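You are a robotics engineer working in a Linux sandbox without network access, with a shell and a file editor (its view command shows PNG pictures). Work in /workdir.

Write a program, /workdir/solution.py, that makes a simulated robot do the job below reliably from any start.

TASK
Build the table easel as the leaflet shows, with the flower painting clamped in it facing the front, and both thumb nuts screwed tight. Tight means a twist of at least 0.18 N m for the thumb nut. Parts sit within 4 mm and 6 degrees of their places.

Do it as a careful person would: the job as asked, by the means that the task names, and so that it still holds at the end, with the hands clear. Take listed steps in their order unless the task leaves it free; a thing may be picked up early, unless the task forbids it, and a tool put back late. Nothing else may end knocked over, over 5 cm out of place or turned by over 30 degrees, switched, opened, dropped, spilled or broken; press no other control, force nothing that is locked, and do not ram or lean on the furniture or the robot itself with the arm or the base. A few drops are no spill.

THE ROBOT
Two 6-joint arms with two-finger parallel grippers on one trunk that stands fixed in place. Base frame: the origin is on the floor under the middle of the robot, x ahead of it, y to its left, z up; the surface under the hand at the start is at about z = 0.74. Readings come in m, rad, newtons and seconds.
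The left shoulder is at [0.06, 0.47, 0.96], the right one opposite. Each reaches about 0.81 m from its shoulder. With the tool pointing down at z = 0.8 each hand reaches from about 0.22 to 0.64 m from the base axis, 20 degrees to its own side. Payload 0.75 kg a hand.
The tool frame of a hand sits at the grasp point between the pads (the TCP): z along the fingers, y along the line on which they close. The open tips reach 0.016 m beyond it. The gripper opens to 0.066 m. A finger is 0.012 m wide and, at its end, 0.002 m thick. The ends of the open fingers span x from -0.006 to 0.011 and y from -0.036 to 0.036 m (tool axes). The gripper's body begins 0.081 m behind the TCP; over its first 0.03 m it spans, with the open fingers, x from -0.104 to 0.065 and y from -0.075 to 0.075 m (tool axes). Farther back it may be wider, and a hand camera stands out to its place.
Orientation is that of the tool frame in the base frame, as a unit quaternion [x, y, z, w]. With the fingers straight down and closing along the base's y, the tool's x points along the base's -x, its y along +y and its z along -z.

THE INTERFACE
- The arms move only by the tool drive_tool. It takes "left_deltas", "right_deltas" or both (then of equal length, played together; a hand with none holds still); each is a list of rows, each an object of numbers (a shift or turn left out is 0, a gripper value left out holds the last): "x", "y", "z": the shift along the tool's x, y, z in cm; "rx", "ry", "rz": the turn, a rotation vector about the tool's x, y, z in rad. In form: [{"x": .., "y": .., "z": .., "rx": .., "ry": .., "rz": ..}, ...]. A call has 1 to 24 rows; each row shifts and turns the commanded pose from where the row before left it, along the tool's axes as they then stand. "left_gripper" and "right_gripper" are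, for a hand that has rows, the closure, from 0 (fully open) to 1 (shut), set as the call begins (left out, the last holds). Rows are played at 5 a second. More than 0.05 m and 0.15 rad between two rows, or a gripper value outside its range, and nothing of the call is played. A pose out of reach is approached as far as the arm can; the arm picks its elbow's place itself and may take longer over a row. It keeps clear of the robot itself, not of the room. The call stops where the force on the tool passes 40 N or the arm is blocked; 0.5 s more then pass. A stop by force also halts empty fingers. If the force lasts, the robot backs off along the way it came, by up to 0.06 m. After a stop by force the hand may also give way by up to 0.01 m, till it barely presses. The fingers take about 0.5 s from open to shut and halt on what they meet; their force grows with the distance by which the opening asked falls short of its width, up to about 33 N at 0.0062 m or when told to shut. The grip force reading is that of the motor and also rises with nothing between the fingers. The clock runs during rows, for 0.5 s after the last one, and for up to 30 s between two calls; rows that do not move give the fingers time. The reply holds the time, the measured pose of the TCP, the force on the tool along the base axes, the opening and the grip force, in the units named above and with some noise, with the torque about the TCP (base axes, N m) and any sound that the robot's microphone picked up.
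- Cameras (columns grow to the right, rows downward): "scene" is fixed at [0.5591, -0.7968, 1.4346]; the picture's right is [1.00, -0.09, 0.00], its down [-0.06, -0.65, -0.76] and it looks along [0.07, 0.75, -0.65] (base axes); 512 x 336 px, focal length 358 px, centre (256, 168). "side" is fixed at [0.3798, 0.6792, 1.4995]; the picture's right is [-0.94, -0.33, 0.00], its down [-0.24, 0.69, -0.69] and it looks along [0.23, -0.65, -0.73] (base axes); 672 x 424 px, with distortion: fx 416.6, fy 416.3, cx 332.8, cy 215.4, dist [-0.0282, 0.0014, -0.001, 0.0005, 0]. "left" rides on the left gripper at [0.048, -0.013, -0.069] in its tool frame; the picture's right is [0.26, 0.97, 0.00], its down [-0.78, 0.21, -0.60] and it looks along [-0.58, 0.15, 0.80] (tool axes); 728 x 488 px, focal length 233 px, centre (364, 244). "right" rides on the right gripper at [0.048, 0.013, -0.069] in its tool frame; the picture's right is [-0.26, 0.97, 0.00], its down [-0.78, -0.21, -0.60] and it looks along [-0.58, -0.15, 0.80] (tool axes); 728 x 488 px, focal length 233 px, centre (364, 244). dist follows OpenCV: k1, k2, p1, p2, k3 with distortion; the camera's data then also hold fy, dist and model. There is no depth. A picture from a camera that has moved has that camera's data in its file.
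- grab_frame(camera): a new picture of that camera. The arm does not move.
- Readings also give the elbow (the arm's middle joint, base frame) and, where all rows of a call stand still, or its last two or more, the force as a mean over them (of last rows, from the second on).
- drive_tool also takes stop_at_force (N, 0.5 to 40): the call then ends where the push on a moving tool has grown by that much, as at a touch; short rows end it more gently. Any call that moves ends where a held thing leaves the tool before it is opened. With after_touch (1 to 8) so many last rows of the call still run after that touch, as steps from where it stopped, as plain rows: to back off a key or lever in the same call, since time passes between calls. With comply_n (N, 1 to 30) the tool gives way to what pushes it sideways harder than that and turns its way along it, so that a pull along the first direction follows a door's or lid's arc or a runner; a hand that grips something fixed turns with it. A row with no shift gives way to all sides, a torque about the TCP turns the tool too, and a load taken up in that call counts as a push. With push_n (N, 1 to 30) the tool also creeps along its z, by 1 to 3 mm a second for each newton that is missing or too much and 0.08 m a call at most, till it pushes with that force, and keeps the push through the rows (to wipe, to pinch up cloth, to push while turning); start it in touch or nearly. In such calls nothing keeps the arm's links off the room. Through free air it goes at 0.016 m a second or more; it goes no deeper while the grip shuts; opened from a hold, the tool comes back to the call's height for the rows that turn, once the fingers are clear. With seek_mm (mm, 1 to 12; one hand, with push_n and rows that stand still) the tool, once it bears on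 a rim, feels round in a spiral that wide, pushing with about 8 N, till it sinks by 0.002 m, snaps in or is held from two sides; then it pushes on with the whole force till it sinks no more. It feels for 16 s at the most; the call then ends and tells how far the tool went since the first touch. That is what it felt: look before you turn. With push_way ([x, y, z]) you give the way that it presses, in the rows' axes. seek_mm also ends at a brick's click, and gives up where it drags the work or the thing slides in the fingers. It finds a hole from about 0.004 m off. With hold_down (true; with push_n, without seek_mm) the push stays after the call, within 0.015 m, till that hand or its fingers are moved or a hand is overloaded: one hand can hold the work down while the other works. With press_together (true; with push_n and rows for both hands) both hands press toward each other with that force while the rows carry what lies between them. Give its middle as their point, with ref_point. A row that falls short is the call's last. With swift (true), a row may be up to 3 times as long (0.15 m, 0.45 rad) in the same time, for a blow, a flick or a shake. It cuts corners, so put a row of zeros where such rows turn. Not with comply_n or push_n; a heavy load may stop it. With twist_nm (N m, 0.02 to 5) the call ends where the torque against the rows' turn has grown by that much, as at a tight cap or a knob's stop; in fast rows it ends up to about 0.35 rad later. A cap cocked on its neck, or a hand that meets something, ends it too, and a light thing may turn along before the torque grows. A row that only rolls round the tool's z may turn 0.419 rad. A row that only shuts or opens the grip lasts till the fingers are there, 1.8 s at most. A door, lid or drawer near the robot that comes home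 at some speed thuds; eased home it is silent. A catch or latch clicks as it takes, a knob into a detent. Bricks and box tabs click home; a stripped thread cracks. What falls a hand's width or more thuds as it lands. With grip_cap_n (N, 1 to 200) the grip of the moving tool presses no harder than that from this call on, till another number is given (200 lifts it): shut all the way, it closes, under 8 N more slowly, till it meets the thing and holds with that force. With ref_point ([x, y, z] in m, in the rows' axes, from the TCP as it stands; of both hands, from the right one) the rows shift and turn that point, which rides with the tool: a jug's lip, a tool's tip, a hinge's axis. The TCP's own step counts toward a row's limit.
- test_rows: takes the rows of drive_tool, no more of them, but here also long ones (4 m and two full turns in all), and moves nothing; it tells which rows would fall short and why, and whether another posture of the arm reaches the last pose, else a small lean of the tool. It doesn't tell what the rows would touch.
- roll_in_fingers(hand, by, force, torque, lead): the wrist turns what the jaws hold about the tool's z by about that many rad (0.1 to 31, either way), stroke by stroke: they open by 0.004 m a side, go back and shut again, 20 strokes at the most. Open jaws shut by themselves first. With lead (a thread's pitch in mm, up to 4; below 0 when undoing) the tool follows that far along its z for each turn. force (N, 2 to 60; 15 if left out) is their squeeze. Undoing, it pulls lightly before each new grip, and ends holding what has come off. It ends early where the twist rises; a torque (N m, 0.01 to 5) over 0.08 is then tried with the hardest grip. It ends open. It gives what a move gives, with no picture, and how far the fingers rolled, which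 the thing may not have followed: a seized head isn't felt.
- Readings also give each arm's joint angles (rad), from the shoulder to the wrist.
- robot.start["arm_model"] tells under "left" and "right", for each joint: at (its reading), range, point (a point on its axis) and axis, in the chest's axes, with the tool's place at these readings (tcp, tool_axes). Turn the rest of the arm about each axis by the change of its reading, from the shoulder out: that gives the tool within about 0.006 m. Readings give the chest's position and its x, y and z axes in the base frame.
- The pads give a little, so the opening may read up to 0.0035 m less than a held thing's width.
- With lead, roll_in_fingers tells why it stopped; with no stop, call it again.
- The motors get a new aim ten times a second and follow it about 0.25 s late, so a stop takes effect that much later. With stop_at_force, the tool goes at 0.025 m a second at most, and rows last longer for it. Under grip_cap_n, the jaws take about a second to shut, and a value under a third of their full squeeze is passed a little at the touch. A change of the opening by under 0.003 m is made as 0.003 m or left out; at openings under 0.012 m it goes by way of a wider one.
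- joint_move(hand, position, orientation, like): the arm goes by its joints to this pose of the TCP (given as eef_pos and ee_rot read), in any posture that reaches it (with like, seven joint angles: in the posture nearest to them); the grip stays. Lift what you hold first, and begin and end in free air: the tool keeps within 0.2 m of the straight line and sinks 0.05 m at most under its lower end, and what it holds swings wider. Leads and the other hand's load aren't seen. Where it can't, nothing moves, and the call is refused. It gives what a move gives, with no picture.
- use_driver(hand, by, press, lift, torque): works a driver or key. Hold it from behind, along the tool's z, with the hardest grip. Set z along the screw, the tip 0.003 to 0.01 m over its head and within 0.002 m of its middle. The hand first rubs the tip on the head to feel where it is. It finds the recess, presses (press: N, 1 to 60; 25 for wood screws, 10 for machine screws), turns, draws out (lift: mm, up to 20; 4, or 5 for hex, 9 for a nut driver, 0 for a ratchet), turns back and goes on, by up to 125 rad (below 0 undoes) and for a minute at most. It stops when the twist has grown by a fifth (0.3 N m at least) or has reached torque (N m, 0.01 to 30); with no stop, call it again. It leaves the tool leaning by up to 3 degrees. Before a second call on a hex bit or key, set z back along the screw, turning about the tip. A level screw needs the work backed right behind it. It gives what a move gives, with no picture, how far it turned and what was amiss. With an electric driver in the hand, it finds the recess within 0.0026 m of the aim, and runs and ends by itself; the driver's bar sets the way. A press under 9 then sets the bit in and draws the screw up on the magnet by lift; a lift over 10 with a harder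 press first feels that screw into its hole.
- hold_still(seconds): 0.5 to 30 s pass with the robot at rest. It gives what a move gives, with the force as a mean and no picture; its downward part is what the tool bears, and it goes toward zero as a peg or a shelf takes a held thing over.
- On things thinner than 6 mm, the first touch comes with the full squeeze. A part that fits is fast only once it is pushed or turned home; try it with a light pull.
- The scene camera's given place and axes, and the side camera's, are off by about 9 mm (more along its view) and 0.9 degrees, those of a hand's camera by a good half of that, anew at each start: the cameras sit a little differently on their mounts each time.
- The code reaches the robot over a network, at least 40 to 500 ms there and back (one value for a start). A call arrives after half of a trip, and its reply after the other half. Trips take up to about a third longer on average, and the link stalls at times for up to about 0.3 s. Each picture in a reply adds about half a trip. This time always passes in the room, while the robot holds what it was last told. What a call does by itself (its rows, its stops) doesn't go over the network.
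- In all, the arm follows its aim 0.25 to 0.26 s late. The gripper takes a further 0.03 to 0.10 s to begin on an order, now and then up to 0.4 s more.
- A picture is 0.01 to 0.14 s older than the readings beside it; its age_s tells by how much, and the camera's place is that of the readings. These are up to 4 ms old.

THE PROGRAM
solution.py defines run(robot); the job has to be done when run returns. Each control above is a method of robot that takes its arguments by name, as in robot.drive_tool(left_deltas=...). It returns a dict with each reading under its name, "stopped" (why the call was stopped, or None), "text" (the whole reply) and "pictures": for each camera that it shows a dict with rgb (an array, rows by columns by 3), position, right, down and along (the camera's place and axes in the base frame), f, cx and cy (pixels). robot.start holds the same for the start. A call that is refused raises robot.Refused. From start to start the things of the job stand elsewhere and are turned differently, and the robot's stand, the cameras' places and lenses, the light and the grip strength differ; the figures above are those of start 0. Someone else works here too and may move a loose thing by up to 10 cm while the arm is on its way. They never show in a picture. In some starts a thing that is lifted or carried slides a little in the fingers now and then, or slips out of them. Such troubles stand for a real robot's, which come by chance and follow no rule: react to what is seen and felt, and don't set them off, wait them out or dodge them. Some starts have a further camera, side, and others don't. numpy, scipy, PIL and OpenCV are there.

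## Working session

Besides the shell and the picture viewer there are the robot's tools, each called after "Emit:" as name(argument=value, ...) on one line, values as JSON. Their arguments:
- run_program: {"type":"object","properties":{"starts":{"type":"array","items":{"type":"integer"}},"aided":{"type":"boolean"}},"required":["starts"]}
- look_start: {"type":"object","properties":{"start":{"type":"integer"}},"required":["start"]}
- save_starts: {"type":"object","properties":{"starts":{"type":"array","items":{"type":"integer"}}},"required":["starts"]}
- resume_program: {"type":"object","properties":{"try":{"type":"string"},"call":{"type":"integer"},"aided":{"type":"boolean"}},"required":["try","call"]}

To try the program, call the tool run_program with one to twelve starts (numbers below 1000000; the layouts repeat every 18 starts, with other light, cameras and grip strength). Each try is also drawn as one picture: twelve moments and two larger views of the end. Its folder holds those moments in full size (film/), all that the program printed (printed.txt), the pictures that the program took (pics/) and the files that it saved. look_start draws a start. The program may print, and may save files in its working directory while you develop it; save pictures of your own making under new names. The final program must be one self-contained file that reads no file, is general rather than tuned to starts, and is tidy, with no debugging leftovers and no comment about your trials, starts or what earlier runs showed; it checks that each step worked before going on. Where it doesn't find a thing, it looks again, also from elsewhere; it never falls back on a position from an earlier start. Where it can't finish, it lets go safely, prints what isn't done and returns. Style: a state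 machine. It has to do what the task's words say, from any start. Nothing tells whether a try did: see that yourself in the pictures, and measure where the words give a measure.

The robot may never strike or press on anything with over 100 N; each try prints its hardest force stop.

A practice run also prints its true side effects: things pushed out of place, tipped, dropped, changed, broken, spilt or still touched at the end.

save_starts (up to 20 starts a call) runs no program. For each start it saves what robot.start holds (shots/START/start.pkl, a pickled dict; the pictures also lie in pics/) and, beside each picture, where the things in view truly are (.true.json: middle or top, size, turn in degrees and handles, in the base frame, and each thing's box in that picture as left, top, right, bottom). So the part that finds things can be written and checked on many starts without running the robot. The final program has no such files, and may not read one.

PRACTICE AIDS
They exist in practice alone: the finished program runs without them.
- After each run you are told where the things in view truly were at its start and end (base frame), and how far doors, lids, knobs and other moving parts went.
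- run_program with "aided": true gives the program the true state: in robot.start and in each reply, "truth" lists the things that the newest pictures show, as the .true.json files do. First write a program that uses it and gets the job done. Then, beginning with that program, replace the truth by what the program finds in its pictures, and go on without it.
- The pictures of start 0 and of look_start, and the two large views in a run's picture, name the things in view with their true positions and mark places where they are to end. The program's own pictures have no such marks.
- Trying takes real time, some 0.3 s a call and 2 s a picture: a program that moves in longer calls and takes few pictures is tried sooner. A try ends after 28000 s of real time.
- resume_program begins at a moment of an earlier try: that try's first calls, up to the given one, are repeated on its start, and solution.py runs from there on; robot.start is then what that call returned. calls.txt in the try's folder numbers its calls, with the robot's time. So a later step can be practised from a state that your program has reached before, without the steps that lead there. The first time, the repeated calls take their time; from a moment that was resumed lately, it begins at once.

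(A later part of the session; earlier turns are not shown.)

```bash
cd /workdir; cat src/m_job.py
```

```text
# ---------------------------------------------------------------- states: the job as a whole

class Job(Fastening):
    """The state machine. A state that meets trouble is followed by recover, and too much of it by give_up."""

    def __init__(self, robot):
        super().__init__(robot)
        world = self.world
        self.steps = [(world.uprights, 1), (world.uprights, -1), (world.pins, 1), (world.pins, -1), ([world.ledge], 0),
                      ([world.painting], 0), ([world.clamp], 0), ([world.rail], 0), (world.nuts, 1), (world.nuts, -1)]
        self.state, self.failed, self.arm, self.part, self.side = 'survey', None, self.left, None, 0
        self.troubles = self.setbacks = self.lost = self.regrasps = self.draws = 0
        self.pokes = self.all_pokes = self.strokes = self.stops = self.jams = 0
        self.views, self.sought, self.tight, self.astray = [], [], [], []
        self.engaged = self.second = self.stopover = self.inspected = False
        self.twist, self.aside, self.counter = np.eye(4), np.eye(4), np.zeros(3)
        self.wound = self.off_centre = 0.0

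    def step(self):
        try:
            self.state = getattr(self, self.state)()
        except Exception as trouble:
            print(f'{self.state}: {trouble}')
            log('TROUBLE', trouble if isinstance(trouble, Trouble) else traceback.format_exc())  # dev
            self.failed, self.troubles, self.setbacks = self.state, self.troubles + 1, self.setbacks + 1
            self.state = 'recover' if self.troubles < 9 and self.setbacks < 30 else 'give_up'

    def survey(self):
        world, views = self.world, self.calibrate()
        for arm in self.arms:
            side = np.sign(arm.chain.shoulder[1])
            spot = square(world.base.T[:3, 3] + [-0.04, 0.28 * side, 0], 0.13)
            for toward in ([-0.35, 0.45 * side, 1], [-0.35, -0.35 * side, 1], [-0.7, 0, 1]):
                views.append(self.look(arm, spot, 0.3, toward, 0.2, floor=TABLE_Z + 0.17))
            self.park(arm)
        world.home, self.views = world.base.T, [view for view in views if view]
        world.edge = world.home[0, 3] - 0.19
        self.account(self.views, 0.04)
        log('found', ' '.join('%s%d' % (p.name[:2], 100 * p.worth if p.T is not None else 0) for p in world.parts))  # dev
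        return 'choose'

    def seek(self):
        """Look for what is missing where the cameras have looked least, farther and farther off."""
        world, self.lost = self.world, self.lost + 1
        part = next(p for p in world.parts if p.T is None)
        if self.lost > 20:
            print(f'The {part.name} is nowhere to be found.')
            return 'give_up'
        margin = 0.04 if self.lost < 4 and part.last is None else 0.14
        if part.last is not None and self.lost < 5:
            area = around(part.last, 0.02 + 0.03 * self.lost)
        else:
            area = around(world.worktop(), margin if world.boards[0].T is not None else 0.3)
        twins = [p.middle() for p in world.known() if p.name == part.name and not p.built]
        likely = [part.last] * (part.last is not None) + twins + [world.home[:3, 3]]
        spots = [p for p in part.hunches if all(norm((p - done)[:2]) > 0.04 for done in self.sought)]
        area &= world.table() & (AREA[..., 0] < 0.7)
        for done in self.sought:
            area &= ~around(done, 0.02)
        spot = spots[0] if spots and self.lost % 3 else blind_spot(self.views, area, likely[0])
        self.sought.append(spot)
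        arm, tall = self.nearest(spot), world.painting.T is None
        self.park(arm.other)
        views = self.look_down(arm, spot, 0.07, 0.27 if tall else 0.2, 2, 0.16 if tall else 0.1)
        for other in [p for p in world.known() if self.failed and p not in world.easel() and not p.lodged]:
            before = other.T
            if other in world.boards:
                if judge(other, views, world, (6, 6, 1, 0.5, 0.5, 2)) < 0.6:
                    other.T = before
            elif sum(shown(view, other, world) > 0.8 for view in views) > 1:
                if judge(other, views, world, (3, 3, 2, 2, 2, 2)) < 0.35:
                    other.lose()
        self.views = views + self.views[:24]
        self.account(self.views, margin)
        if part.T is None and part not in world.boards:  # older views may be out of date
            hunches = part.hunches
            search(part, views, world, world.table() & around(spot, 0.08), least=0.7)
            part.hunches += hunches
        log('seek', part.name, spot / MM, ' '.join('%s%d' % (p.name[:2], 100 * p.worth if p.T is not None else 0) for p in world.parts if not p.built))  # dev
        snap('seek', views, world)  # dev
        return 'choose'

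    def stand(self):
        """Where the base is to stand: nearer and turned toward the right arm, as far as the other things allow."""
        world, centre = self.world, pose((BASE.low + BASE.high) / 2)
        home, options = world.home @ centre, []
        wanted = np.clip(([0.52, 0.02, 0] - home[:3, 3]) * [1, 0.4, 0], [-0.038, -0.022, 0], [0, 0.022, 0])
        for x, y, angle in np.mgrid[-40:1:5, -36:37:4, 22:-1:-2].reshape(3, -1).T:
            if np.hypot(x, y) <= 40:
                shift = np.array([x, y, 0]) * MM
                options.append((norm((shift - wanted) * [1, 0.5, 0]) / (8 * MM) + (22 - angle) / 4,
                                nudged(home, np.r_[shift, 0, 0, angle * DEG]) @ inv(centre)))
        room = min(6 * MM, world.room(world.base, world.base.T))
        for _, goal in sorted(options, key=lambda o: o[0]):
            way = [nudged(world.base.T, gap(goal, world.base.T) * k) for k in (1, 0.6, 0.3)]
            if all(world.room(world.base, T) >= room for T in way):
                return goal
        return world.home

    def base_astray(self, limits=(45 * MM, 27 * DEG)):
        centre = pose((BASE.low + BASE.high) / 2)
        d = gap(self.world.base.T @ centre, self.world.home @ centre)
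        return norm(d[:2]) > limits[0] or abs(d[5]) > limits[1]

    def best_drag(self, goal):
        """The cost, arm and grasp with which the base is best slid to a goal."""
        base, options, best = self.world.base, [], (np.inf, None, None)
        path, holds = [nudged(base.T, gap(goal, base.T) * k) for k in np.linspace(0, 1, 5)], grasps(base, base.leans)
        for arm in self.arms:
            tools, costs = ways_to(arm, base, path, [g.T for g in holds], False)
            for k, grasp in enumerate(holds):
                fault = abs(grasp.T[2, 2] + 0.7) + abs(grasp.lean) / 6 + 0.3 * self.troubles * self.dice.random()
                options.append((fault + costs[k, 0], fault, arm, grasp, tools[k], costs[k]))
        for bound, fault, arm, grasp, tools, costs in sorted(options, key=lambda o: o[0]):
            if bound < best[0]:
                cost = fault + roomiest(arm, base, grasp, tools, costs, True)[0]
                best = min(best, (cost, arm, grasp), key=lambda b: b[0])
        return best

    def draw_base(self):
        """Slide the base a little way over the table, so that both arms reach all of the easel."""
        world, base, stand, options = self.world, self.world.base, self.stand(), []
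        for share in (1, 0.5, 0):
            goal = nudged(base.T, gap(stand, base.T) * [1, 1, 1, 1, 1, share])
            cost, arm, grasp = self.best_drag(goal)
            options.append((cost + 6 * (1 - share), goal, arm, grasp))
        cost, goal, arm, self.grasp = min(options, key=lambda o: o[0])
        if cost == np.inf:
            raise Trouble('no hand can take hold of the base')
        log('drag', arm.side, mm(self.grasp.T), mm(inv(world.home) @ goal))  # dev
        self.arm, self.part = arm, base
        self.park(arm.other)
        self.reach(arm, base, self.grasp, 1)
        self.shut(arm, base, self.grasp)
        lead = np.zeros(6)
        for stage in range(7):
            d = gap(goal, base.T) * [1, 1, 0, 0, 0, 1]
            if norm(d[:2]) < 3 * MM and abs(d[5]) < 1.5 * DEG:
                break
            lead[:2] += 0.5 * d[:2] * (stage > 0) * min(1, 8 * MM / norm(d[:2]))
            arm.slide(nudged(base.T, np.repeat([0.8, 0.6], 3) * d + lead) @ inv(arm.grip), 4 * MM, False, base.T[:3, 3])
            log('dragged', mm(inv(world.home) @ base.T))  # dev
        arm.follow([arm.q], False)
        world.rebuild()
        self.let_go(arm, base, 20 * MM)
        self.find_easel(arm)
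        d = gap(stand, base.T)
        self.draws += 1 if self.draws or norm(d[:2]) < 8 * MM and abs(d[5]) < 4 * DEG else 0.5
        self.park(arm)
        return 'choose'

    def choose(self):
        """Decide what comes next."""
        world = self.world
        if any(p.T is None for p in world.parts):
            return 'seek'
        if self.draws < 1 or self.draws < 6 and self.base_astray():
            return 'draw_base'
        loose = [nut for nut in world.nuts if nut.built and nut not in self.tight]
        due = self.pins_due(0.5) if self.part in world.pins or self.pins_due() else []
        due = self.pins_due(0.35) if self.inspected else due
        if due or loose:
            self.part = (due + loose)[0]
            return 'see_pin' if due else 'grip_nut'
        if not self.steps:
            return 'finish' if self.inspected else 'inspect'
        parts, self.side = self.steps[0]
        parts = [p for p in parts if p.lodged] or [p for p in parts if not p.built]
        cost, best, self.part = min(((*self.direct_plan(p), p) for p in parts), key=lambda p: p[0])
        self.arm = best[0] if best else self.nearest(self.part.middle())
        if not self.part.sure:
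            return 'spot'
        other = self.stopover_plan(self.part) if cost > 4 and not self.part.lodged else (np.inf, None)
        self.stopover = other[0] + 3 * (1 + self.regrasps) < cost
        if min(cost, other[0]) == np.inf or self.regrasps > 12:
            self.part.sure = False
            raise Trouble(f'no arm can bring the {self.part.name} to its place')
        self.arm, self.grasp, pick, _ = other[1] if self.stopover else best
        self.part.T = self.part.T @ self.part.alike[pick]
        log('plan', self.part.name, self.arm.side, cost, other[0], self.grasp.lean, apply(self.grasp.T, PADS) / MM, (self.part.T @ self.grasp.T)[:3, :3].T.ravel())  # dev
        return 'take'

    def inspect(self):
        """A last look at the whole easel. The pins are seen to after it."""
        views = self.face(self.world.painting)
        for part in [p for p in self.world.easel()[1:] if p not in self.world.pins]:
            match, (x, y, high, *_) = self.locate(part, views)
            if match > 0.45 and max(np.hypot(x, y), high) > 4:
                self.astray.append(part)
        snap('inspect', views, self.world)  # dev
        for pin in self.world.pins:
            pin.seen = -np.inf
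        self.inspected = True
        return 'choose'

    def finish(self):
        for arm in self.arms:
            self.park(arm)
        astray = [part.name for part in self.astray + [pin for pin in self.world.pins if pin.out > 4 * MM]]
        if astray:
            print('Not done: out of place by more than 4 mm:', ', '.join(astray))
        else:
            print('The easel is built and both thumb nuts are tight.')
        return None

    def recover(self):
        """Get the hand free, and learn what the trouble has changed."""
        world, arm, part, held = self.world, self.arm, self.part, self.arm.held
        for each in self.arms:
            each.claim = []
        if world.home is None:
            return 'survey'
        if held and held is not world.base and arm.opening >= 0.6 * arm.span:
            if self.engaged and self.failed == 'recover':
                return 'release'
            if self.engaged:
                self.withdraw()
            if self.failed in ('align', 'enter', 'insert', 'centre') and self.troubles % 2 and self.firm(arm):
                self.park(arm)
                self.note_easel(arm.other)
                return 'carry'
            return 'set_down'
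        self.views, self.sought, self.lost = [], [], 0
        if held or arm.clearance(arm.q, other=False)[0] < 15 * MM:
            self.let_go(arm, part, 12 * MM if held or arm.opening > 5 * MM or not part.built else 0)
        if self.engaged:
            return 'check'
        if held and held is not world.base:
            held.lose()
        self.park(arm)
        if self.failed not in ('spot', 'take', 'seek', 'choose'):
            self.park(arm.other)
            self.note_easel(arm)
        return 'choose'

    def give_up(self):
        """Put down what is held, clear the hands and say what is left."""
        def unload():
            if self.arm.held and self.arm.held is not self.world.base and not self.engaged:
                self.set_down()

        for action in (unload, lambda: self.let_go(self.arm, self.part), lambda: self.park(self.arm),
                       lambda: self.park(self.arm.other)):
            try:
                action()
            except Exception as trouble:
                print(f'give_up: {trouble}')
        left = [f'place the {parts[0].name}' for parts, _ in self.steps]
        left += ['tighten a thumb nut'] * (2 - len(self.tight))
        print('Not done:', ', '.join(left or ['the last check']))
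        return None


def run(robot):
    job = Job(robot)
    while job.state:
        job.step()
```

```bash
cd /workdir; echo 14 > dev/stop.txt; ls runs/069_start0 | tail -30; grep -n "TROUBLE" runs/069_start0/log.txt | head; grep -n -B40 -m1 "TROUBLE" runs/069_start0/log.txt | cut -c1-230
```

```text
cp_0406_choose4@10059_3838_3832_10407_3783_-3916_10414.pkl
cp_0411_choose4@10280_3836_3832_10402_3787_-3920_10420.pkl
cp_0416_choose4@10450_3840_3836_10415_3776_-3912_10411.pkl
cp_0421_choose4@10577_5018_3604_8656_3772_-3917_10408.pkl
cp_0433_recover4@10848_4847_3642_7967_3769_-3923_10411.pkl
cp_0433_set_down4@10848_4847_3642_7967_3769_-3923_10411.pkl
cp_0438_choose4@10995_4920_3852_8005_3769_-3925_10413.pkl
cp_0444_choose4@11166_4598_3356_8781_3771_-3928_10413.pkl
cp_0456_carry4@11412_4906_3810_8251_3770_-3929_10414.pkl
cp_0469_enter4@11798_5276_957_10377_5478_-1051_10351.pkl
cp_0518_release4@12333_5278_989_8430_5478_-1045_10357.pkl
cp_0526_choose5@12532_3834_3846_10432_3772_-3920_10415.pkl
cp_0531_choose5@12687_5756_2459_8978_3771_-3926_10414.pkl
cp_0552_carry5@13118_6773_3682_9061_3770_-3930_10418.pkl
cp_0587_enter5@13908_5510_1185_9693_5370_-1330_8499.pkl
cp_0645_recover5@14685_5888_1360_9760_5369_-1329_8496.pkl
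cp_0659_recover5@15396_3834_3830_10427_3778_-3923_10420.pkl
cp_0667_recover5@15683_4189_348_8783_3774_-3930_10418.pkl
cp_0677_recover5@16043_4377_-62_9128_3775_-3936_10421.pkl
cp_0687_recover5@16396_4301_777_9040_3775_-3938_10422.pkl
cp_0697_recover5@16785_4371_412_9205_3775_-3938_10423.pkl
cp_0707_recover5@17169_4057_311_8727_3775_-3938_10423.pkl
cp_0717_recover5@17542_4526_979_9264_3775_-3938_10423.pkl
film
film.png
log.txt
pics
printed.txt
replies.pkl
solution.py
274:[432] TROUBLE the ledge has slid to the very tips of the fingers
446:[645] TROUBLE the painting has left the fingers
482:[659] TROUBLE the painting is not in its place
487:[666] TROUBLE the base is not to be seen
492:[676] TROUBLE the base is not to be seen
497:[686] TROUBLE the base is not to be seen
502:[696] TROUBLE the base is not to be seen
507:[706] TROUBLE the base is not to be seen
512:[716] TROUBLE the base is not to be seen
517:[725] TROUBLE the base is not to be seen
234-[378]   in 23.0 [ 1.  -0.2 22.4 -0.  -0.2 -0.1] [-0.5  0.2 -2.1] [0. 0. 0.]
235-[379]   in 20.4 [-0.4  0.3 19.8  0.2 -0.  -0.1] [-1.8 -1.7  2.3] [0. 0. 0.]
236-[380]   in 17.8 [-0.2 -0.  17.5 -0.   0.1 -0.1] [-3.8 -2.5  2.4] [0. 0. 0.]
237-[381]   in 15.5 [-0.5 -0.  15.4 -0.1  0.1 -0. ] [-2.4 -2.3  1.6] [0. 0. 0.]
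238-[382]   in 13.4 [-0.3  0.  13.7  0.1  0.   0. ] [-1.8 -1.8  1.4] [0. 0. 0.]
239-[384] see [-0.5 -0.8 13.4  0.3 -0.5 -0.5] ba82/400 up52/94 up62/237 st55/99 st50/43 11.6
240-[384] == insert3 t=957 
241-[386]   in 9.7 [-0.8 -0.9 10.  -0.1  0.1  0.1] [-0.5 -1.1 -2. ] [0. 0. 0.]
242-[388] see [-0.6 -1.  10.  -0.3 -0.   0.1] ba81/400 up51/93 up64/235 st59/89 st39/40 12.2
243-[389]   in 7.0 [-0.3 -0.7  6.5 -0.1  0.1 -0.3] [-3.5 -2.6  2.1] [0. 0. 0.]
244-[391] see [-0.4 -0.6  6.5 -0.2  0.5 -0.2] ba82/400 up46/94 up66/232 st63/85 st58/43 12.2
245-[392]   in 3.5 [ 0.2 -0.9  3.6 -0.2  0.1  0.2] [-3.3 -3.3  1.5] [0. 0. 0.]
246-[394] see [-0.  -0.8  3.5 -0.3  0.4  0.1] ba80/400 up44/93 up68/231 st59/89 st63/41 12.2
247-[395]   in 0.5 [ 0.1 -0.5 -0.  -0.3 -0.  -0.1] [-3.6 -1.9  1. ] [0. 0. 0.]
248-[396]   in -3.0 [ 0.2 -0.7 -2.1 -0.2  0.  -0.1] [-5.1 -4.5  3.1] [-0.   0.1 -0. ]
249-[397] == release3 t=975 
250-[399] == check3 t=979 
251-[401] locate stop pin -1 0.55 57 [-0.3 -0.  -0.3 -0.3 -0.6  0. ]
252-[406] == choose4 t=1005 
253-[406] == see_pin4 t=1005 
254-[409] sight [0.64, 0.64, 0.64]
255-[409] pin 1 left 0.91 0.0 [-9.7  9.2  0.8] ([0.8], ([0.564, 0.007], -66.0))
256-[411] == choose4 t=1028 
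257-[411] == see_pin4 t=1028 
258-[414] sight [0.84]
259-[414] pin -1 right 0.82 0.25 [-9.7 -9.4  0.4] ([-0.6], ([0.564, 0.007], -66.0))
260-[416] == choose4 t=1045 
261-[416] == spot4 t=1045 
262-[420] spot ledge 1.04 [-0.3  0.5 -0.5] 0.17
263-[421] == choose4 t=1055 
264-[421] plan ledge left 1.16 inf 0 [-7.5 60.  14. ] [ 0.   0.5 -0.9  1.  -0.   0.  -0.  -0.9 -0.5]
265-[421] == take4 t=1055 true-model [ 4. -4.  1.]
266-[421] gape 15.0 6.77
267-[425]   confirm [0.0, 0.86]
268-[425] reach ledge 0.86 [-0.7 -0.3 -0.6] [-1.1 -1.8  0.9 -0.   0.3  0. ]
269-[427]   confirm [0.0, 0.67, 0.62]
270-[427] reach ledge 0.67 [ 0.2 -0.1  0. ] [ 0.4  0.4  0.5  0.2 -0.2  0.2]
271-[429] at grasp [-0.2  0.2  0.6 -0.2  0.1  0. ]
272-[430] shut 50.5 32.9
273-[432] hold [0.3, 0.33, 0.56] 200 [10.5  0.1  5.7  0.6  0.  -0.1]
274:[432] TROUBLE the ledge has slid to the very tips of the fingers
```

```bash
cd /workdir; cat src/h_look.py
```

```text
# ---------------------------------------------------------------- looking

def square(middle, half):
    return middle + half * np.array([[0, 0, 0], [1, 1, 0], [1, -1, 0], [-1, 1, 0], [-1, -1, 0]])


class Eyes:
    """Takes the hand cameras to where they see something."""

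    def __init__(self, robot):
        self.robot, self.world = robot, World()
        self.arms = self.left, self.right = [Arm(side, robot, self.world) for side in ('left', 'right')]
        self.left.other, self.right.other = self.right, self.left
        self.dice = np.random.default_rng(0)

    def vantages(self, arm, points, distance, toward, spread, cost=None, room=20 * MM, but=(), floor=0.0):
        """Joint angles from which the camera sees points past its fingers, the best first."""
        points, count, dice = np.atleast_2d(points), 4000, self.dice
        ways = unit(unit(toward) + spread * dice.normal(size=(count, 3)) * dice.random((count, 1)))
        across = unit(np.cross(ways, dice.normal(size=(count, 3))))
        spots = about(0, -dice.uniform(0.2, 0.6, count)) @ about(1, dice.normal(0, 0.12, count))
        ranges = distance * dice.uniform(0.9, 1.4, count)
        cameras = np.tile(np.eye(4), (count, 1, 1))
        cameras[:, :3, :3] = np.stack([across, np.cross(-ways, across), -ways], axis=-1) @ spots
        cameras[:, :3, 3] = points.mean(0) + ways * ranges[:, None]
        tools = cameras @ inv(arm.mount)
        Q, margin = arm.chain.solve(tools)
        lens = arm.lens
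        pixels = lens.project((points - cameras[:, None, :3, 3]) @ cameras[:, :3, :3])[0]
        fingers = cover(lens, [(b.T, s) for b in arm.gripper(inv(arm.mount))[:2] for s in b.shape.solids], 21)
        hidden = ~lens.inside(pixels, 25) | (sample(fingers.astype(np.uint8), pixels) > 0)
        costs = (1 - ways @ unit(toward)) * 3 / max(spread, 0.3) + 2 * ranges / distance + 4 * hidden.mean(1)
        costs += 0.25 * np.linalg.norm((Q - arm.q) * [1.5, 1.5, 1.5, 1, 1, 0.6], axis=1) if cost is None else cost(Q)
        order = [k for k in np.argsort(costs) if margin[k] > 0.08 and tools[k, 2, 3] > floor]
        bodies = [b for b in self.world.known() + arm.other.gripper(arm.other.T) if b not in but]
        for k in order[:400]:
            sight = points - cameras[k, :3, 3]
            free = cast(bodies, cameras[k, :3, 3], unit(sight))[0] > np.linalg.norm(sight, axis=1) - 10 * MM
            if free.mean() > 0.74 and arm.clearance(Q[k])[0] >= room:
                yield Q[k]

    def look(self, arm, *wishes, **more):
        """A view from the best vantage that has a free way to it, or None."""
        for q in islice(self.vantages(arm, *wishes, **more), 3):
            corners = arm.route(q)
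            if corners:
                arm.travel(q, corners)
                return arm.view()
        return None

    def park(self, arm):
        """Take an arm out of the other one's way, with an empty hand wide open."""
        if norm(arm.rest - arm.q) > 0.1:
            arm.travel(arm.rest)
        if not arm.held and arm.opening < FULL_OPENING - 5 * MM:
            arm.set_jaws(FULL_OPENING)

    def varied_views(self, arm, point, distance, count, earlier=(), floor=0.0):
        """Views of a point from postures as unlike each other as can be."""
        views = list(earlier)
        for _ in range(count):
            taken = np.array([v.reading for v in views] + [arm.reading])

            def sameness(Q):
                return -2.0 * np.minimum(cdist(Q * [2, 2, 2, 1, 1, 0.7], taken * [2, 2, 2, 1, 1, 0.7]).min(1), 1.6)

            toward = Z + 0.6 * unit((arm.chain.shoulder - point) * [1, 1, 0])
            view = self.look(arm, square(point, 0.08), distance, toward, 0.8, sameness, but=[self.world.base],
                             floor=floor)
            views += [view] if view else []
        return views[len(earlier):]

    def update(self, views):
        for view in views:
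            view.T = view.arm.chain.tool(view.reading + view.arm.offset) @ view.arm.mount
            view.riders, view.gain = view.arm.gripper(inv(view.arm.mount))[:2], view.arm.gain
            view.__dict__.pop('image', None)

    def sight_base(self, view, doubt):
        """The camera's pose in the base's frame, with its spread, or None."""
        base, rest = self.world.base, self.world.base.T
        hunt([view], Slack([base], doubt, view.T), [base])
        slack = Slack([base], (15, 5), view.T)
        share, points = fit([view], [base], [slack], self.world.known(), (12, 8, 6, 4, 3, 2))[base]
        seen, base.T = inv(base.T) @ view.T, rest
        return (view, seen, slack.spread) if share > 0.6 and points > 60 else None

    def calibrate(self):
        """Find the base, and from it and the fingers where the cameras and the hands truly are."""
        base, views, mounts = self.world.base, [], {}
        for arm in self.arms:
            self.park(arm)
        for middle in ([0.52, 0, TABLE_Z], [0.55, 0.15, TABLE_Z], [0.55, -0.15, TABLE_Z]):
            for arm in self.arms:
                views += self.varied_views(arm, np.array(middle), 0.32, 3, floor=TABLE_Z + 0.2)
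                self.park(arm)
                own = [v for v in views if v.arm is arm]
                arm.gain = white_balance(own)
                self.update(own)
                mounts[arm] = fit_mount(arm, own)
                arm.mount = mounts[arm][0]
            self.update(views)
            if any(search(base, [view], self.world, around(np.array(middle), 0.4)) for view in views[::-1]):
                break
        else:
            raise Trouble('the base is nowhere in view')
        self.world.lay(base, base.middle()[:2], about(2, heading(base.T[:3, 0])))
        for doubt in ((6, 2.5), (3, 0.8), None, (2, 0.5)):
            if doubt is None:
                for arm in self.arms:
                    views += self.varied_views(arm, base.middle(), 0.24, 3, [v for v in views if v.arm is arm],
                                               floor=TABLE_Z + 0.15)
                    self.park(arm)
                continue
            sightings = [s for s in (self.sight_base(view, doubt) for view in views) if s]
            errors = calibrate(self.arms, mounts, sightings, base)
            self.update(views)
        for arm in self.arms:
            if sum(s[0].arm is arm and error < 6 for s, error in zip(sightings, errors)) < 3:
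                raise Trouble(f'the {arm.side} camera\'s views of the base do not agree')
        return views

    def nearest(self, point):
        return min(self.arms, key=lambda arm: norm(arm.chain.shoulder - point))

    def look_down(self, arm, point, half, distance, count=2, floor=0.075, but=()):
        """Views of a patch from above, from different sides. If things on it hide the patch, their tops will do."""
        back, views = unit((arm.chain.shoulder - point) * [1, 1, 0]), []
        aside = self.dice.uniform(0.6, 1.3) * self.dice.choice([-1, 1])
        for angle in (aside, -aside, 0)[:count]:
            toward = Z + 0.6 * about(2, angle) @ back
            for lift, spread in ((0, 0.3), (0.03, 0.5)):
                view = self.look(arm, square(point + lift * Z, half), distance, toward, spread, but=but,
                                 floor=TABLE_Z + floor)
                if view:
                    views.append(view)
                    break
        return views

    def account(self, views, margin):
        """Search the views for what is missing, within a margin of the kit and of where it last was."""
        world, painting, board = self.world, self.world.painting, self.world.boards[1]
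        reach = np.min([np.linalg.norm(AREA - arm.chain.shoulder[:2], axis=-1) for arm in self.arms], axis=0) < 0.72
        for part in [p for p in world.parts[1:] if p.T is None]:
            large = part.last is None and (part is painting or part in world.boards)
            haunts = np.vstack([world.worktop()] + [part.last] * (part.last is not None))
            area = around(haunts, 0.35 if large else margin)
            least = 0.35 if part in world.boards else 0.5 if margin < 0.06 else 0.6
            if not search(part, views, world, world.table() & reach & area, part.T, least) and large:
                return
            if part is painting and part.T is not None:
                if painted(part, -1, views, world) is False or painted(part, 1, views, world):
                    part.T = part.T @ turn(Z, np.pi)
                if large and board.T is None:
                    board.T = part.T @ inv(IN_HOLDER)

    def sight_easel(self, view):
        """Fit the easel in a view, from where it was and after a wider search. Gives the share of its edges found."""
        world, results = self.world, []
        for doubt in (0, 2, 4):
            if doubt:
                hunt([view], world.easel_slacks(doubt)[0], world.known())
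            shares = fit([view], world.easel(), world.easel_slacks(2), world.known(), (7, 5, 3, 2, 2))
            results.append((overall(shares), [p.T for p in world.easel()]))
            if results[-1][0] > 0.75:
                break
        log('sight', [round(float(r[0]), 2) for r in results])  # dev
        share, poses = max(results, key=lambda r: r[0])
        put(world.easel(), poses)
        return share

    def find_easel(self, arm):
        """Look at the base and set the easel's pose. Gives how far that has changed, as a step in the room."""
        world, base, before = self.world, self.world.base, self.world.base.T
        for attempt in range(3):
            spot = apply(before, [-0.02, 0, 0.03])
            toward = Z - before[:3, 0] * 0.8 + 0.4 * unit(arm.chain.shoulder - spot) + 0.2 * self.dice.normal(size=3)
            view = self.look(arm, square(spot, 0.07), 0.22 + 0.05 * attempt, toward, 0.3, but=world.easel(),
                             floor=TABLE_Z + 0.13)
            for wide in (False, True) if view else ():
                if wide:
                    base.T = None
                    world.rebuild()
                    if not search(base, [view], world, around(spot, 0.15)):
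                        continue
                    world.lay(base, base.middle()[:2], about(2, heading(base.T[:3, 0])))
                    world.rebuild()
                if self.sight_easel(view) > 0.5:
                    log('easel', mm(base.T), mm(inv(before) @ base.T))  # dev
                    return base.T @ inv(before)
            base.T = before
            world.rebuild()
        raise Trouble('the base is not to be seen')
```

```bash
cd /workdir; cat src/k_place.py
```

```text
# ---------------------------------------------------------------- states: from the table to the easel

SEARCH = (0, 0, 1.2, -1.2, 1.2j, -1.2j, 1.2 + 1.2j, -1.2 - 1.2j, 1.2 - 1.2j, -1.2 + 1.2j, 2.4, -2.4)  # in gates


class Placing(Hands):
    """States that work on self.part with self.arm; each names the state that follows."""

    def way_in(self, part, side):
        """The part's poses from home to where it hovers, clear of everything."""
        length = part.out if part.lodged else part.fit.way + HOVER + 10 * MM
        return [self.world.place(part, side, out) for out in np.linspace(part.fit.seat, length, int(length / 0.02) + 2)]

    def mouths(self, part):
        """Where the part first meets the easel."""
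        points = [(0, 0, 0)] if self.side else [(0, y * MM, 0) for y in (-SPAN, SPAN)]
        return apply(self.world.place(part, self.side, part.fit.mouth), points)

    def blindness(self, part):
        """A cost for ways on which the hand's own camera misses the mouths, or sees only the head of a pin.

        After trouble, chance varies the choice.
        """
        hover = self.way_in(part, self.side)[-1]

        def cost(arm, tools):
            cameras = tools[:, :, -1] @ arm.mount
            end_on = ramp(unit(cameras[..., :3, 3] - hover[:3, 3]) @ hover[:3, 2], np.cos(23 * DEG), np.cos(12 * DEG))
            local = (self.mouths(part) - cameras[..., None, :3, 3]) @ cameras[..., :3, :3]
            pixels, depth = arm.lens.project(local)
            unseen = 1 - np.mean(arm.lens.inside(pixels, 20) & (depth > 0), axis=-1)
            chance = 0.7 * self.troubles * self.dice.random((len(tools), 1))
            return 1.5 * unseen + 2 * end_on * (part in self.world.pins) + chance
        return cost

    def direct_plan(self, part):
        for leans in ((0,), part.leans):
            cost, best = plan(self.arms, part, self.way_in(part, self.side), leans, self.blindness(part))
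            if cost < 5 or len(part.leans) == 1:
                break
        return cost, best

    def stopovers(self, part):
        """Places to put the part down, and about what it costs to bring it home from each.

        An overturned nut and a rail on its side are put down aslant, and tip the rest of the way by themselves.
        """
        rest = settled = part.rests[0]
        if part in self.world.nuts and part.T[2, 2] < -0.4:
            rest = settled = turn(Y, 102 * DEG)
        if part is self.world.rail and part.T[2, 0] < -0.7:
            rest = turn(Y, 45 * DEG)
        places = resting_places(self.world, part, rest, np.random.default_rng([self.troubles, self.regrasps]))
        places, lying = (np.vstack([poses] + [[part.origin]] * (part is self.arm.held))
                         for poses in (places, places @ inv(rest) @ settled))
        return places, linking_costs(lying, self.arms, part, self.way_in(part, self.side), False)

    def stopover_plan(self, part):
        """A plan to move the part to a place from which one grasp brings it home."""
        places, onward = self.stopovers(part)
        hither = linking_costs(places, self.arms, part, line(part.T, Z * LIFT, LIFT), True, part.leans)
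        best = np.inf, None
        for k in np.argsort(onward + hither)[:6]:
            if onward[k] + hither[k] < best[0] - 1:
                cost, option = plan(self.arms, part, line(places[k], Z * LIFT, LIFT), part.leans)
                best = min(best, (cost + onward[k], option), key=lambda b: b[0])
        return best

    def spot(self):
        """Look at the part from nearby before going for it."""
        part, radius = self.part, self.part.radius()
        self.park(self.arm.other)
        views = self.look_down(self.arm, part.middle(), 0.5 * radius, 0.12 + radius, 2, but=[part])
        before = part.T  # dev
        part.last = part.middle()
        part.sure = search(part, views, self.world, around(part.last, 0.03), part.T, 0.5)
        log('spot', part.name, part.worth, part.sure and (part.middle() - part.last) / MM, part.sure and np.arccos(np.clip(part.T[:3, 2] @ before[:3, 2], -1, 1)) / DEG)  # dev
        snap('spot', views, self.world, 2, at=part.last, half=100 if radius < 0.05 else 200)  # dev
        self.views = views
        return 'choose'

    def take(self):
        arm, part = self.arm, self.part
        part.sure = False
        self.park(arm.other)
        self.reach(arm, part, self.grasp, 2)
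        self.shut(arm, part, self.grasp, grip_cap_n=10 if self.grasp.lean else NO_CAP)
        if part.lodged:
            home = self.world.place(part, self.side, part.out)
            self.twist = max(part.alike, key=lambda twist: np.trace(inv(home @ twist) @ part.T))
            part.lodged, self.engaged, self.second, self.aside = False, True, False, np.eye(4)
            if part is self.world.painting:  # the check saw better than this hand how far it has to go
                self.aside = pose(Y * (self.offset()[1] - self.off_centre))
            return 'insert'
        part.origin = part.T
        arm.slide(shifted(arm.T, Z * LIFT), 4 * MM)
        if self.grasp.lean:
            arm.set_jaws(0, grip_cap_n=NO_CAP)
            part.T = part.T @ self.grasp.T @ inv(self.grasp.seated)
            arm.hold(None)
            arm.hold(part)
        if len(part.alike) <= 2:
            views = [arm.view()]
            if self.find_in_fingers(arm, views) < 0.4:
                toward = unit(arm.other.chain.shoulder - part.middle()) + 0.6 * Z
                view = self.look(arm.other, part.corners(), 0.28, toward, 0.6, but=[part], floor=TABLE_Z + 0.1)
                self.find_in_fingers(arm, views + [view] * bool(view))
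                snap('held', views + [view] * bool(view), self.world, 2)  # dev
            self.check_hold()
        higher = arm.straight(arm.T, shifted(arm.T, Z * LIFT), 6 * MM)
        if higher is not None and arm.clearance(arm.q, other=False, swing=SWING / 2)[0] < 3 * MM:
            arm.follow(higher)
        return 'set_down' if self.stopover else 'carry'

    def check_hold(self):
        if not self.firm(self.arm):
            raise Trouble(f'the {self.part.name} has slid to the very tips of the fingers')

    def best_rest(self):
        """The tool's way up from where the held part is best put down, and the grasp with which it will lie there.

        If the part droops, what it is put on may level it.
        """
        arm, part, options, checked = self.arm, self.part, [], []
        (places, onward), now, aloft = self.stopovers(part), inv(arm.grip), part.T
        for T in (now, pose(apply(now, PADS), self.grasp.seated[:3, :3]) @ pose(-PADS)):
            held, droop = Grasp(T, arm.opening), norm(gap(T, now)[3:]) * 2 * part.radius()
            costs = costs_at(places, arm, part, held) + np.minimum(onward, 20) + droop / LIFT
            options += [(costs[k], places[k], held, droop) for k in np.argsort(costs)[:40]]
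        for bound, place, held, droop in sorted(options, key=lambda o: o[0]):
            if len(checked) == 12 or any(cost < bound + 1.5 for cost, _, _ in checked):
                break
            tools, costs = ways_to(arm, part, line(place, Z * (LIFT + droop), 10 * MM), [held.T])
            cost, twist = roomiest(arm, part, held, tools[0], costs[0], False)
            if twist is not None:
                part.T = place
                cost += min(plan(self.arms, part, self.way_in(part, self.side))[0], 20) + droop / LIFT
                part.T = aloft
                checked.append((cost, tools[0, twist], held))
                log('rest', mm(place), bound, cost, droop / MM)  # dev
        if not checked:
            raise Trouble(f'there is no place to put the {part.name} down')
        return min(checked, key=lambda c: c[0])[1:]

    def set_down(self):
        """Put the held part where a new grasp can bring it home."""
        arm, part, (tools, held) = self.arm, self.part, self.best_rest()
        log('set down', part.name, mm(tools[0] @ inv(held.T)))  # dev
        self.regrasps += 1
        self.park(arm.other)
        arm.travel(arm.chain.solve(tools[-1])[0])
        arm.grip, goal = inv(held.T), tools[0]
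        arm.slide(shifted(goal, Z * 4 * MM), 5 * MM)
        arm.settle(shifted(goal, Z * 4 * MM), (2, 1.5))
        arm.slide(shifted(goal, -Z * 1.5 * MM), 2 * MM, False)
        self.let_go(arm, part)
        return 'choose'

    def carry(self):
        arm, part, world = self.arm, self.part, self.world
        self.park(arm.other)
        view, before, match = arm.other.view(), world.base.T, 1.0
        if shown(view, world.base, world) > 0.5:
            match = refit(world.base, [view], world, (4, 4, 2, 0.5, 0.5, 2), True)
        log('glance', match, (world.base.T - before)[:3, 3] / MM)  # dev
        moved, world.base.T = norm((world.base.T - before)[:2, 3]) > 10 * MM, before
        if match < 0.4 or moved:
            self.note_easel(arm.other)
            self.park(arm.other)
        held = Grasp(inv(arm.grip), arm.opening)
        tools, costs = ways_to(arm, part, self.way_in(part, self.side), [held.T])
        _, k = roomiest(arm, part, held, tools[0], (costs + self.blindness(part)(arm, tools))[0], False)
        if k is None:
            raise Trouble(f'the {part.name} cannot be brought home as it lies in the fingers')
        self.twist, self.aside = part.alike[k], np.eye(4)
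        log('carry', _, k, arm.chain.solve(tools[0, k, -1])[0] / DEG)  # dev
        outs = part.fit.way + HOVER + np.arange(10, 61, 10) * MM
        Q, margin = arm.chain.solve(np.array([self.tool_for(out) for out in outs]))
        room = arm.clearance(Q, other=False, enough=12 * MM, swing=SWING)
        Q = Q[:1 + np.cumprod((margin[1:] > 0.03) & (np.diff(room) > -0.2 * MM) & (room[:-1] < 12 * MM)).sum()]
        log('raised', len(Q))  # dev
        arm.travel(Q[-1])
        arm.claim = list(arm.chain.solve(tools[0, k])[0]) + list(Q[1::2])
        mouth = min(self.mouths(part), key=lambda p: norm(p - arm.other.chain.shoulder))
        self.second = self.second_eye(arm, mouth, world.place(part, self.side)[:3, 2])
        arm.claim = []
        return 'align'

    def note_easel(self, arm):
        """Find the easel anew. If it has jumped, someone else has moved it, and its home has gone along."""
        step = self.find_easel(arm)
        if norm(self.world.base.T[:3, 3] - apply(inv(step), self.world.base.T[:3, 3])) > 20 * MM:
            self.world.home = step @ self.world.home

    def tool_for(self, out):
        return self.world.place(self.part, self.side, out) @ self.aside @ self.twist @ inv(self.arm.grip)

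    def offset(self):
        """How far the held part is from its line, and how far out along it, in the axes of its place."""
        home = self.world.place(self.part, self.side) @ self.twist
        out = (self.part.T[:3, 3] - home[:3, 3]) @ home[:3, 2]
        there = self.world.place(self.part, self.side, out) @ self.aside
        d = gap(inv(there) @ self.part.T @ inv(self.twist), np.eye(4))
        d[2] = out
        return d

    def both_views(self):
        return [self.arm.view()] + ([self.arm.other.view()] if self.second else [])

    def see(self, doubt=1.0):
        views = self.both_views()
        shares = self.watch(self.arm, views, doubt)
        log('see', self.offset() / UNITS, ' '.join('%s%d/%d' % (b.name[:2], 100 * s, n) for b, (s, n) in shares.items() if n), round(self.arm.opening / MM, 1))  # dev
        snap('see', views, self.world, 3, at=self.part.T[:3, 3] if self.side else self.mouths(self.part).mean(0), half=110 if self.side else 240)  # dev
        if shares.pop(self.part)[0] < 0.15:
            raise Trouble(f'the {self.part.name} does not show in the fingers')
        if overall(shares) < 0.3:
            raise Trouble('the easel is not where it was')
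        return self.offset()

    def advance(self, step, free=False):
        """One short step along the way in. The joints stay loaded, which keeps the next step true.

        A soft arm that meets resistance veers off its line, so the step after such a one is aimed against that.
        """
        arm, before = self.arm, self.offset()[2]
        self.counter = capped(self.counter, 0 if free else abs(step) / 2)
        arm.follow([arm.chain.solve(shifted(self.tool_for(before - step), self.counter))[0]], False, ease=False)
        if 'blocked' in (arm.halt or ''):
            raise Trouble(f'the {arm.side} arm is blocked')
        d = self.offset()
        if not arm.halt and (free or (before - d[2]) / step > 0.7):
            arm.lead.learn(*arm.lesson)
            self.counter = self.counter / 2
        else:
            veer = self.world.place(self.part, self.side)[:3, :2] @ d[:2]
            self.counter = self.counter - (veer - capped(veer, 0.6 * MM))
        log('  in', round((before - step) / MM, 1), d / UNITS, self.arm.force, self.counter / MM)  # dev
        return d

    def check_way(self):
        """A part that has swivelled in the fingers gives the hand another way home, which must still be free."""
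        arm, fit = self.arm, self.part.fit
        Q, margin = arm.chain.solve(np.array([self.tool_for(out) for out in np.linspace(fit.seat, fit.way, 10)]))
        room = arm.clearance(Q, load=False, other=False).min()
        log('  way', margin.min(), room / MM)  # dev
        if margin.min() < -0.06 or room < -5 * MM:
            raise Trouble(f'the {self.part.name} has turned too far in the fingers')

    def align(self):
        hover = self.part.fit.way + HOVER
        if self.see(2.0)[2] > hover + 15 * MM:
            self.arm.slide(self.tool_for(hover + 5 * MM))
        self.check_hold()
        for _ in range(3):
            place = self.world.place(self.part, self.side, hover)
            self.arm.settle(self.tool_for(hover), (1.5, 1.5, 2, 1, 1, 1.5), place)
            if norm((self.offset() - self.see(1.5))[:3]) < 0.7 * MM:
                break
        return 'enter'

    def run_up(self):
        """Come up to the mouth in short steps. Says whether the run ends on the line."""
        fit, d = self.part.fit, self.offset()
        for _ in range(30):
            if d[2] > fit.mouth + 1.7 * MM:
                d = self.advance(np.clip((d[2] - fit.mouth) / 3, 2 * MM, 6 * MM), True)
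        return norm(d[:2]) < fit.gate

    def push_in(self):
        """Push on from the mouth. Says whether the part is seen to be in, and square."""
        fit, push, stalls, out = self.part.fit, 2 * MM, 0, self.offset()[2]
        for _ in range(12):
            before, out = out, self.advance(push)[2]
            stalls = stalls + 1 if before - out < 0.4 * MM and push >= min(fit.push, 6 * MM) else 0
            push = min(push + 2 * MM * (before - out < push / 2), fit.push)
            if out < fit.mouth - fit.depth - 0.5 * MM or stalls > 1:
                break
        d = self.see()
        return d[2] < fit.mouth - fit.depth + 0.5 * MM and (self.side or abs(d[3]) < 2.5 * DEG)

    def enter(self):
        """Bring the part into the mouth. After a miss aim beside it, first along the second eye's line of sight."""
        part, eye, misses = self.part, self.arm.other.T @ self.arm.other.mount, 0
        sight = complex(*unit(apply(inv(self.world.place(part, self.side, part.fit.mouth)), eye[:3, 3])[:2]))
        for run in range(30):
            self.check_way()
            self.engaged = True
            if self.run_up():
                if self.push_in():
                    return 'insert'
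                misses += 1
                if misses == len(SEARCH):
                    break
                aside = SEARCH[misses] * sight * part.fit.gate
                self.aside = pose([aside.real, aside.imag, 0])
            self.arm.slide(self.tool_for(part.fit.mouth + HOVER + 2 * MM), free=False)
            if run % 3 == 2:
                self.see()
        raise Trouble(f'the {part.name} does not enter')

    def insert(self):
        """Push the guided part home. Where it binds, ease it back and rock it a little."""
        fit, left = self.part.fit, self.offset()[2] - self.part.fit.seat
        push, stalls, seen, binds, stride, mouths = 3 * MM, 0, left, 0, 13 * fit.depth, self.mouths(self.part)
        if self.part in self.world.pins:
            self.arm.set_jaws(0, grip_cap_n=6)  # a pin that is held hard binds in its hole
            stride = 3 * MM  # one that binds pushes the easel away, which shows only in pictures
        for _ in range(150):
            before, left = left, self.advance(min(push, left + 3 * MM))[2] - fit.seat
            stalls = stalls + 1 if before - left < 0.4 * MM and (push >= fit.push or left < 2 * MM) else 0
            push = min(push + 2 * MM, fit.push if before - left < push / 2 else min(fit.push, 6 * MM))
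            if seen - left > stride and left > 2 * MM or seen > 6 * MM > left or stalls == 2 and left > 2 * MM:
                seen = left = self.see()[2] - fit.seat
            if norm((self.mouths(self.part) - mouths).mean(0)) > 7 * MM:
                break
            if stalls > 2 and left > fit.near and binds < 4:
                self.advance(-3 * MM)
                rock = 1j ** binds * np.array([0.7 * MM, 1j * DEG])
                self.aside = pose([rock[0].real, rock[0].imag, 0], rot([rock[1].real, rock[1].imag, 0]))
                push, stalls, binds, left = 3 * MM, 0, binds + 1, self.offset()[2] - fit.seat
            elif left < -1 * MM or stalls > 2:
                break
        self.arm.follow([self.arm.q], False)
        self.counter = np.zeros(3)
        if left > fit.near + 0.5 * MM and self.side:  # a wedged bar is taken anew instead: it would lift the uprights
            raise Trouble(f'the {self.part.name} sticks {left / MM:.0f} mm short of its place')
        return 'centre' if self.part is self.world.painting else 'release'

    def centre(self):
        """Nothing guides the painting sideways, so the hand shifts it along the ledge to the middle."""
        out = self.offset()[2] + 0.5 * MM
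        place = self.world.place(self.part, self.side, out) @ self.aside
        self.arm.settle(self.tool_for(out), (2.5, 0.7, 1.5, 0.7, 2, 1.5), place, free=False)
        log('centred', self.offset() / UNITS)  # dev
        return 'release'

    def withdraw(self):
        """Draw the held part back out along its way in."""
        fit, pull, self.aside = self.part.fit, 6 * MM, np.eye(4)
        self.watch(self.arm, self.both_views(), 2.0)
        out = self.offset()[2]
        for _ in range(60):
            if out > fit.way + HOVER:
                self.engaged = False
                return
            before, out = out, self.advance(-pull)[2]
            pull = 6 * MM if out - before > 2 * MM else min(pull + 2 * MM, fit.push + 4 * MM)
        raise Trouble(f'the {self.part.name} does not come back out')

    def release(self):
        self.let_go(self.arm, self.part)
        return 'check'

    def check(self):
        """See whether the part has come home, has lodged on its way, or is gone."""
        part, world, self.engaged = self.part, self.world, False
        part.built, part.side, part.twist, part.out = True, self.side, self.twist, part.fit.seat
        world.rebuild()
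        unguided = part is world.painting

        def home():
            limits = [3, 2 if unguided and self.troubles < 3 else 3, part.fit.near / MM, 4, 4, 4]
            return match > 0.45 and np.all(np.abs(error - [0, 0, part.fit.seat / MM, 0, 0, 0]) < limits)

        views = self.both_views()
        match, error = self.locate(part, views)
        snap('check', views, world, 3, at=part.middle(), half=110 if self.side else 240)  # dev
        if unguided or not home():
            world.rebuild()
            match, error = self.trace(part, self.face(part))
        if home():
            self.steps.pop(0)
            self.troubles = self.lost = self.regrasps = 0
        elif match > 0.45:
            part.built, part.lodged, part.sure, part.out = False, True, True, max(error[2] * MM, part.fit.seat + 1 * MM)
            self.off_centre = error[1] * MM
        else:
            part.lose()
        self.park(self.arm.other)
        self.park(self.arm)
        if not home():
            raise Trouble(f'the {part.name} is not in its place')
        return 'choose'

    def trace(self, part, views):
        """Locate a built part from several guesses along its way in, the painting also along the ledge."""
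        fit, results = part.fit, []
        asides, enough = ((0, 7, -7, 14, -14), 0.85) if part is self.world.painting else ((0,), 0.7)
        for part.out, aside in product(np.arange(fit.seat, fit.mouth + 1 * MM, 5 * MM), asides):
            part.twist = pose(Y * aside * MM) @ self.twist
            self.world.rebuild()
            match, error = self.locate(part, views)
            results.append((match - 0.03 * bool(aside), error + [0, aside, 0, 0, 0, 0], part.T))
            if match > enough:
                break
        part.out, part.twist = fit.seat, self.twist
        match, error, part.T = max(results, key=lambda r: r[0])
        log('trace', match, error, [(round(float(r[0]), 2), round(float(r[1][1]))) for r in results])  # dev
        snap('recheck', views, self.world, 2)  # dev
        return match, error

    def face(self, part):
        """Views of a built part from the front left and the front right."""
        views, front = [], -self.world.base.T[:3, 0]
        for arm in sorted(self.arms, key=lambda arm: arm is not self.arm):
            self.park(arm.other)
            aside = self.world.base.T[:3, 1] * np.sign(arm.chain.shoulder[1])
            toward = front + 0.6 * aside + Z * (0.1 if part in self.world.pins else 0.6)
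            spot = part.middle() + 0.008 * front
            views.append(self.look(arm, spot, 0.14 + part.radius(), toward, 0.4, but=[part], floor=TABLE_Z + 0.06))
        if not any(views):
            raise Trouble(f'no camera gets a view of the {part.name}')
        return [view for view in views if view]
```

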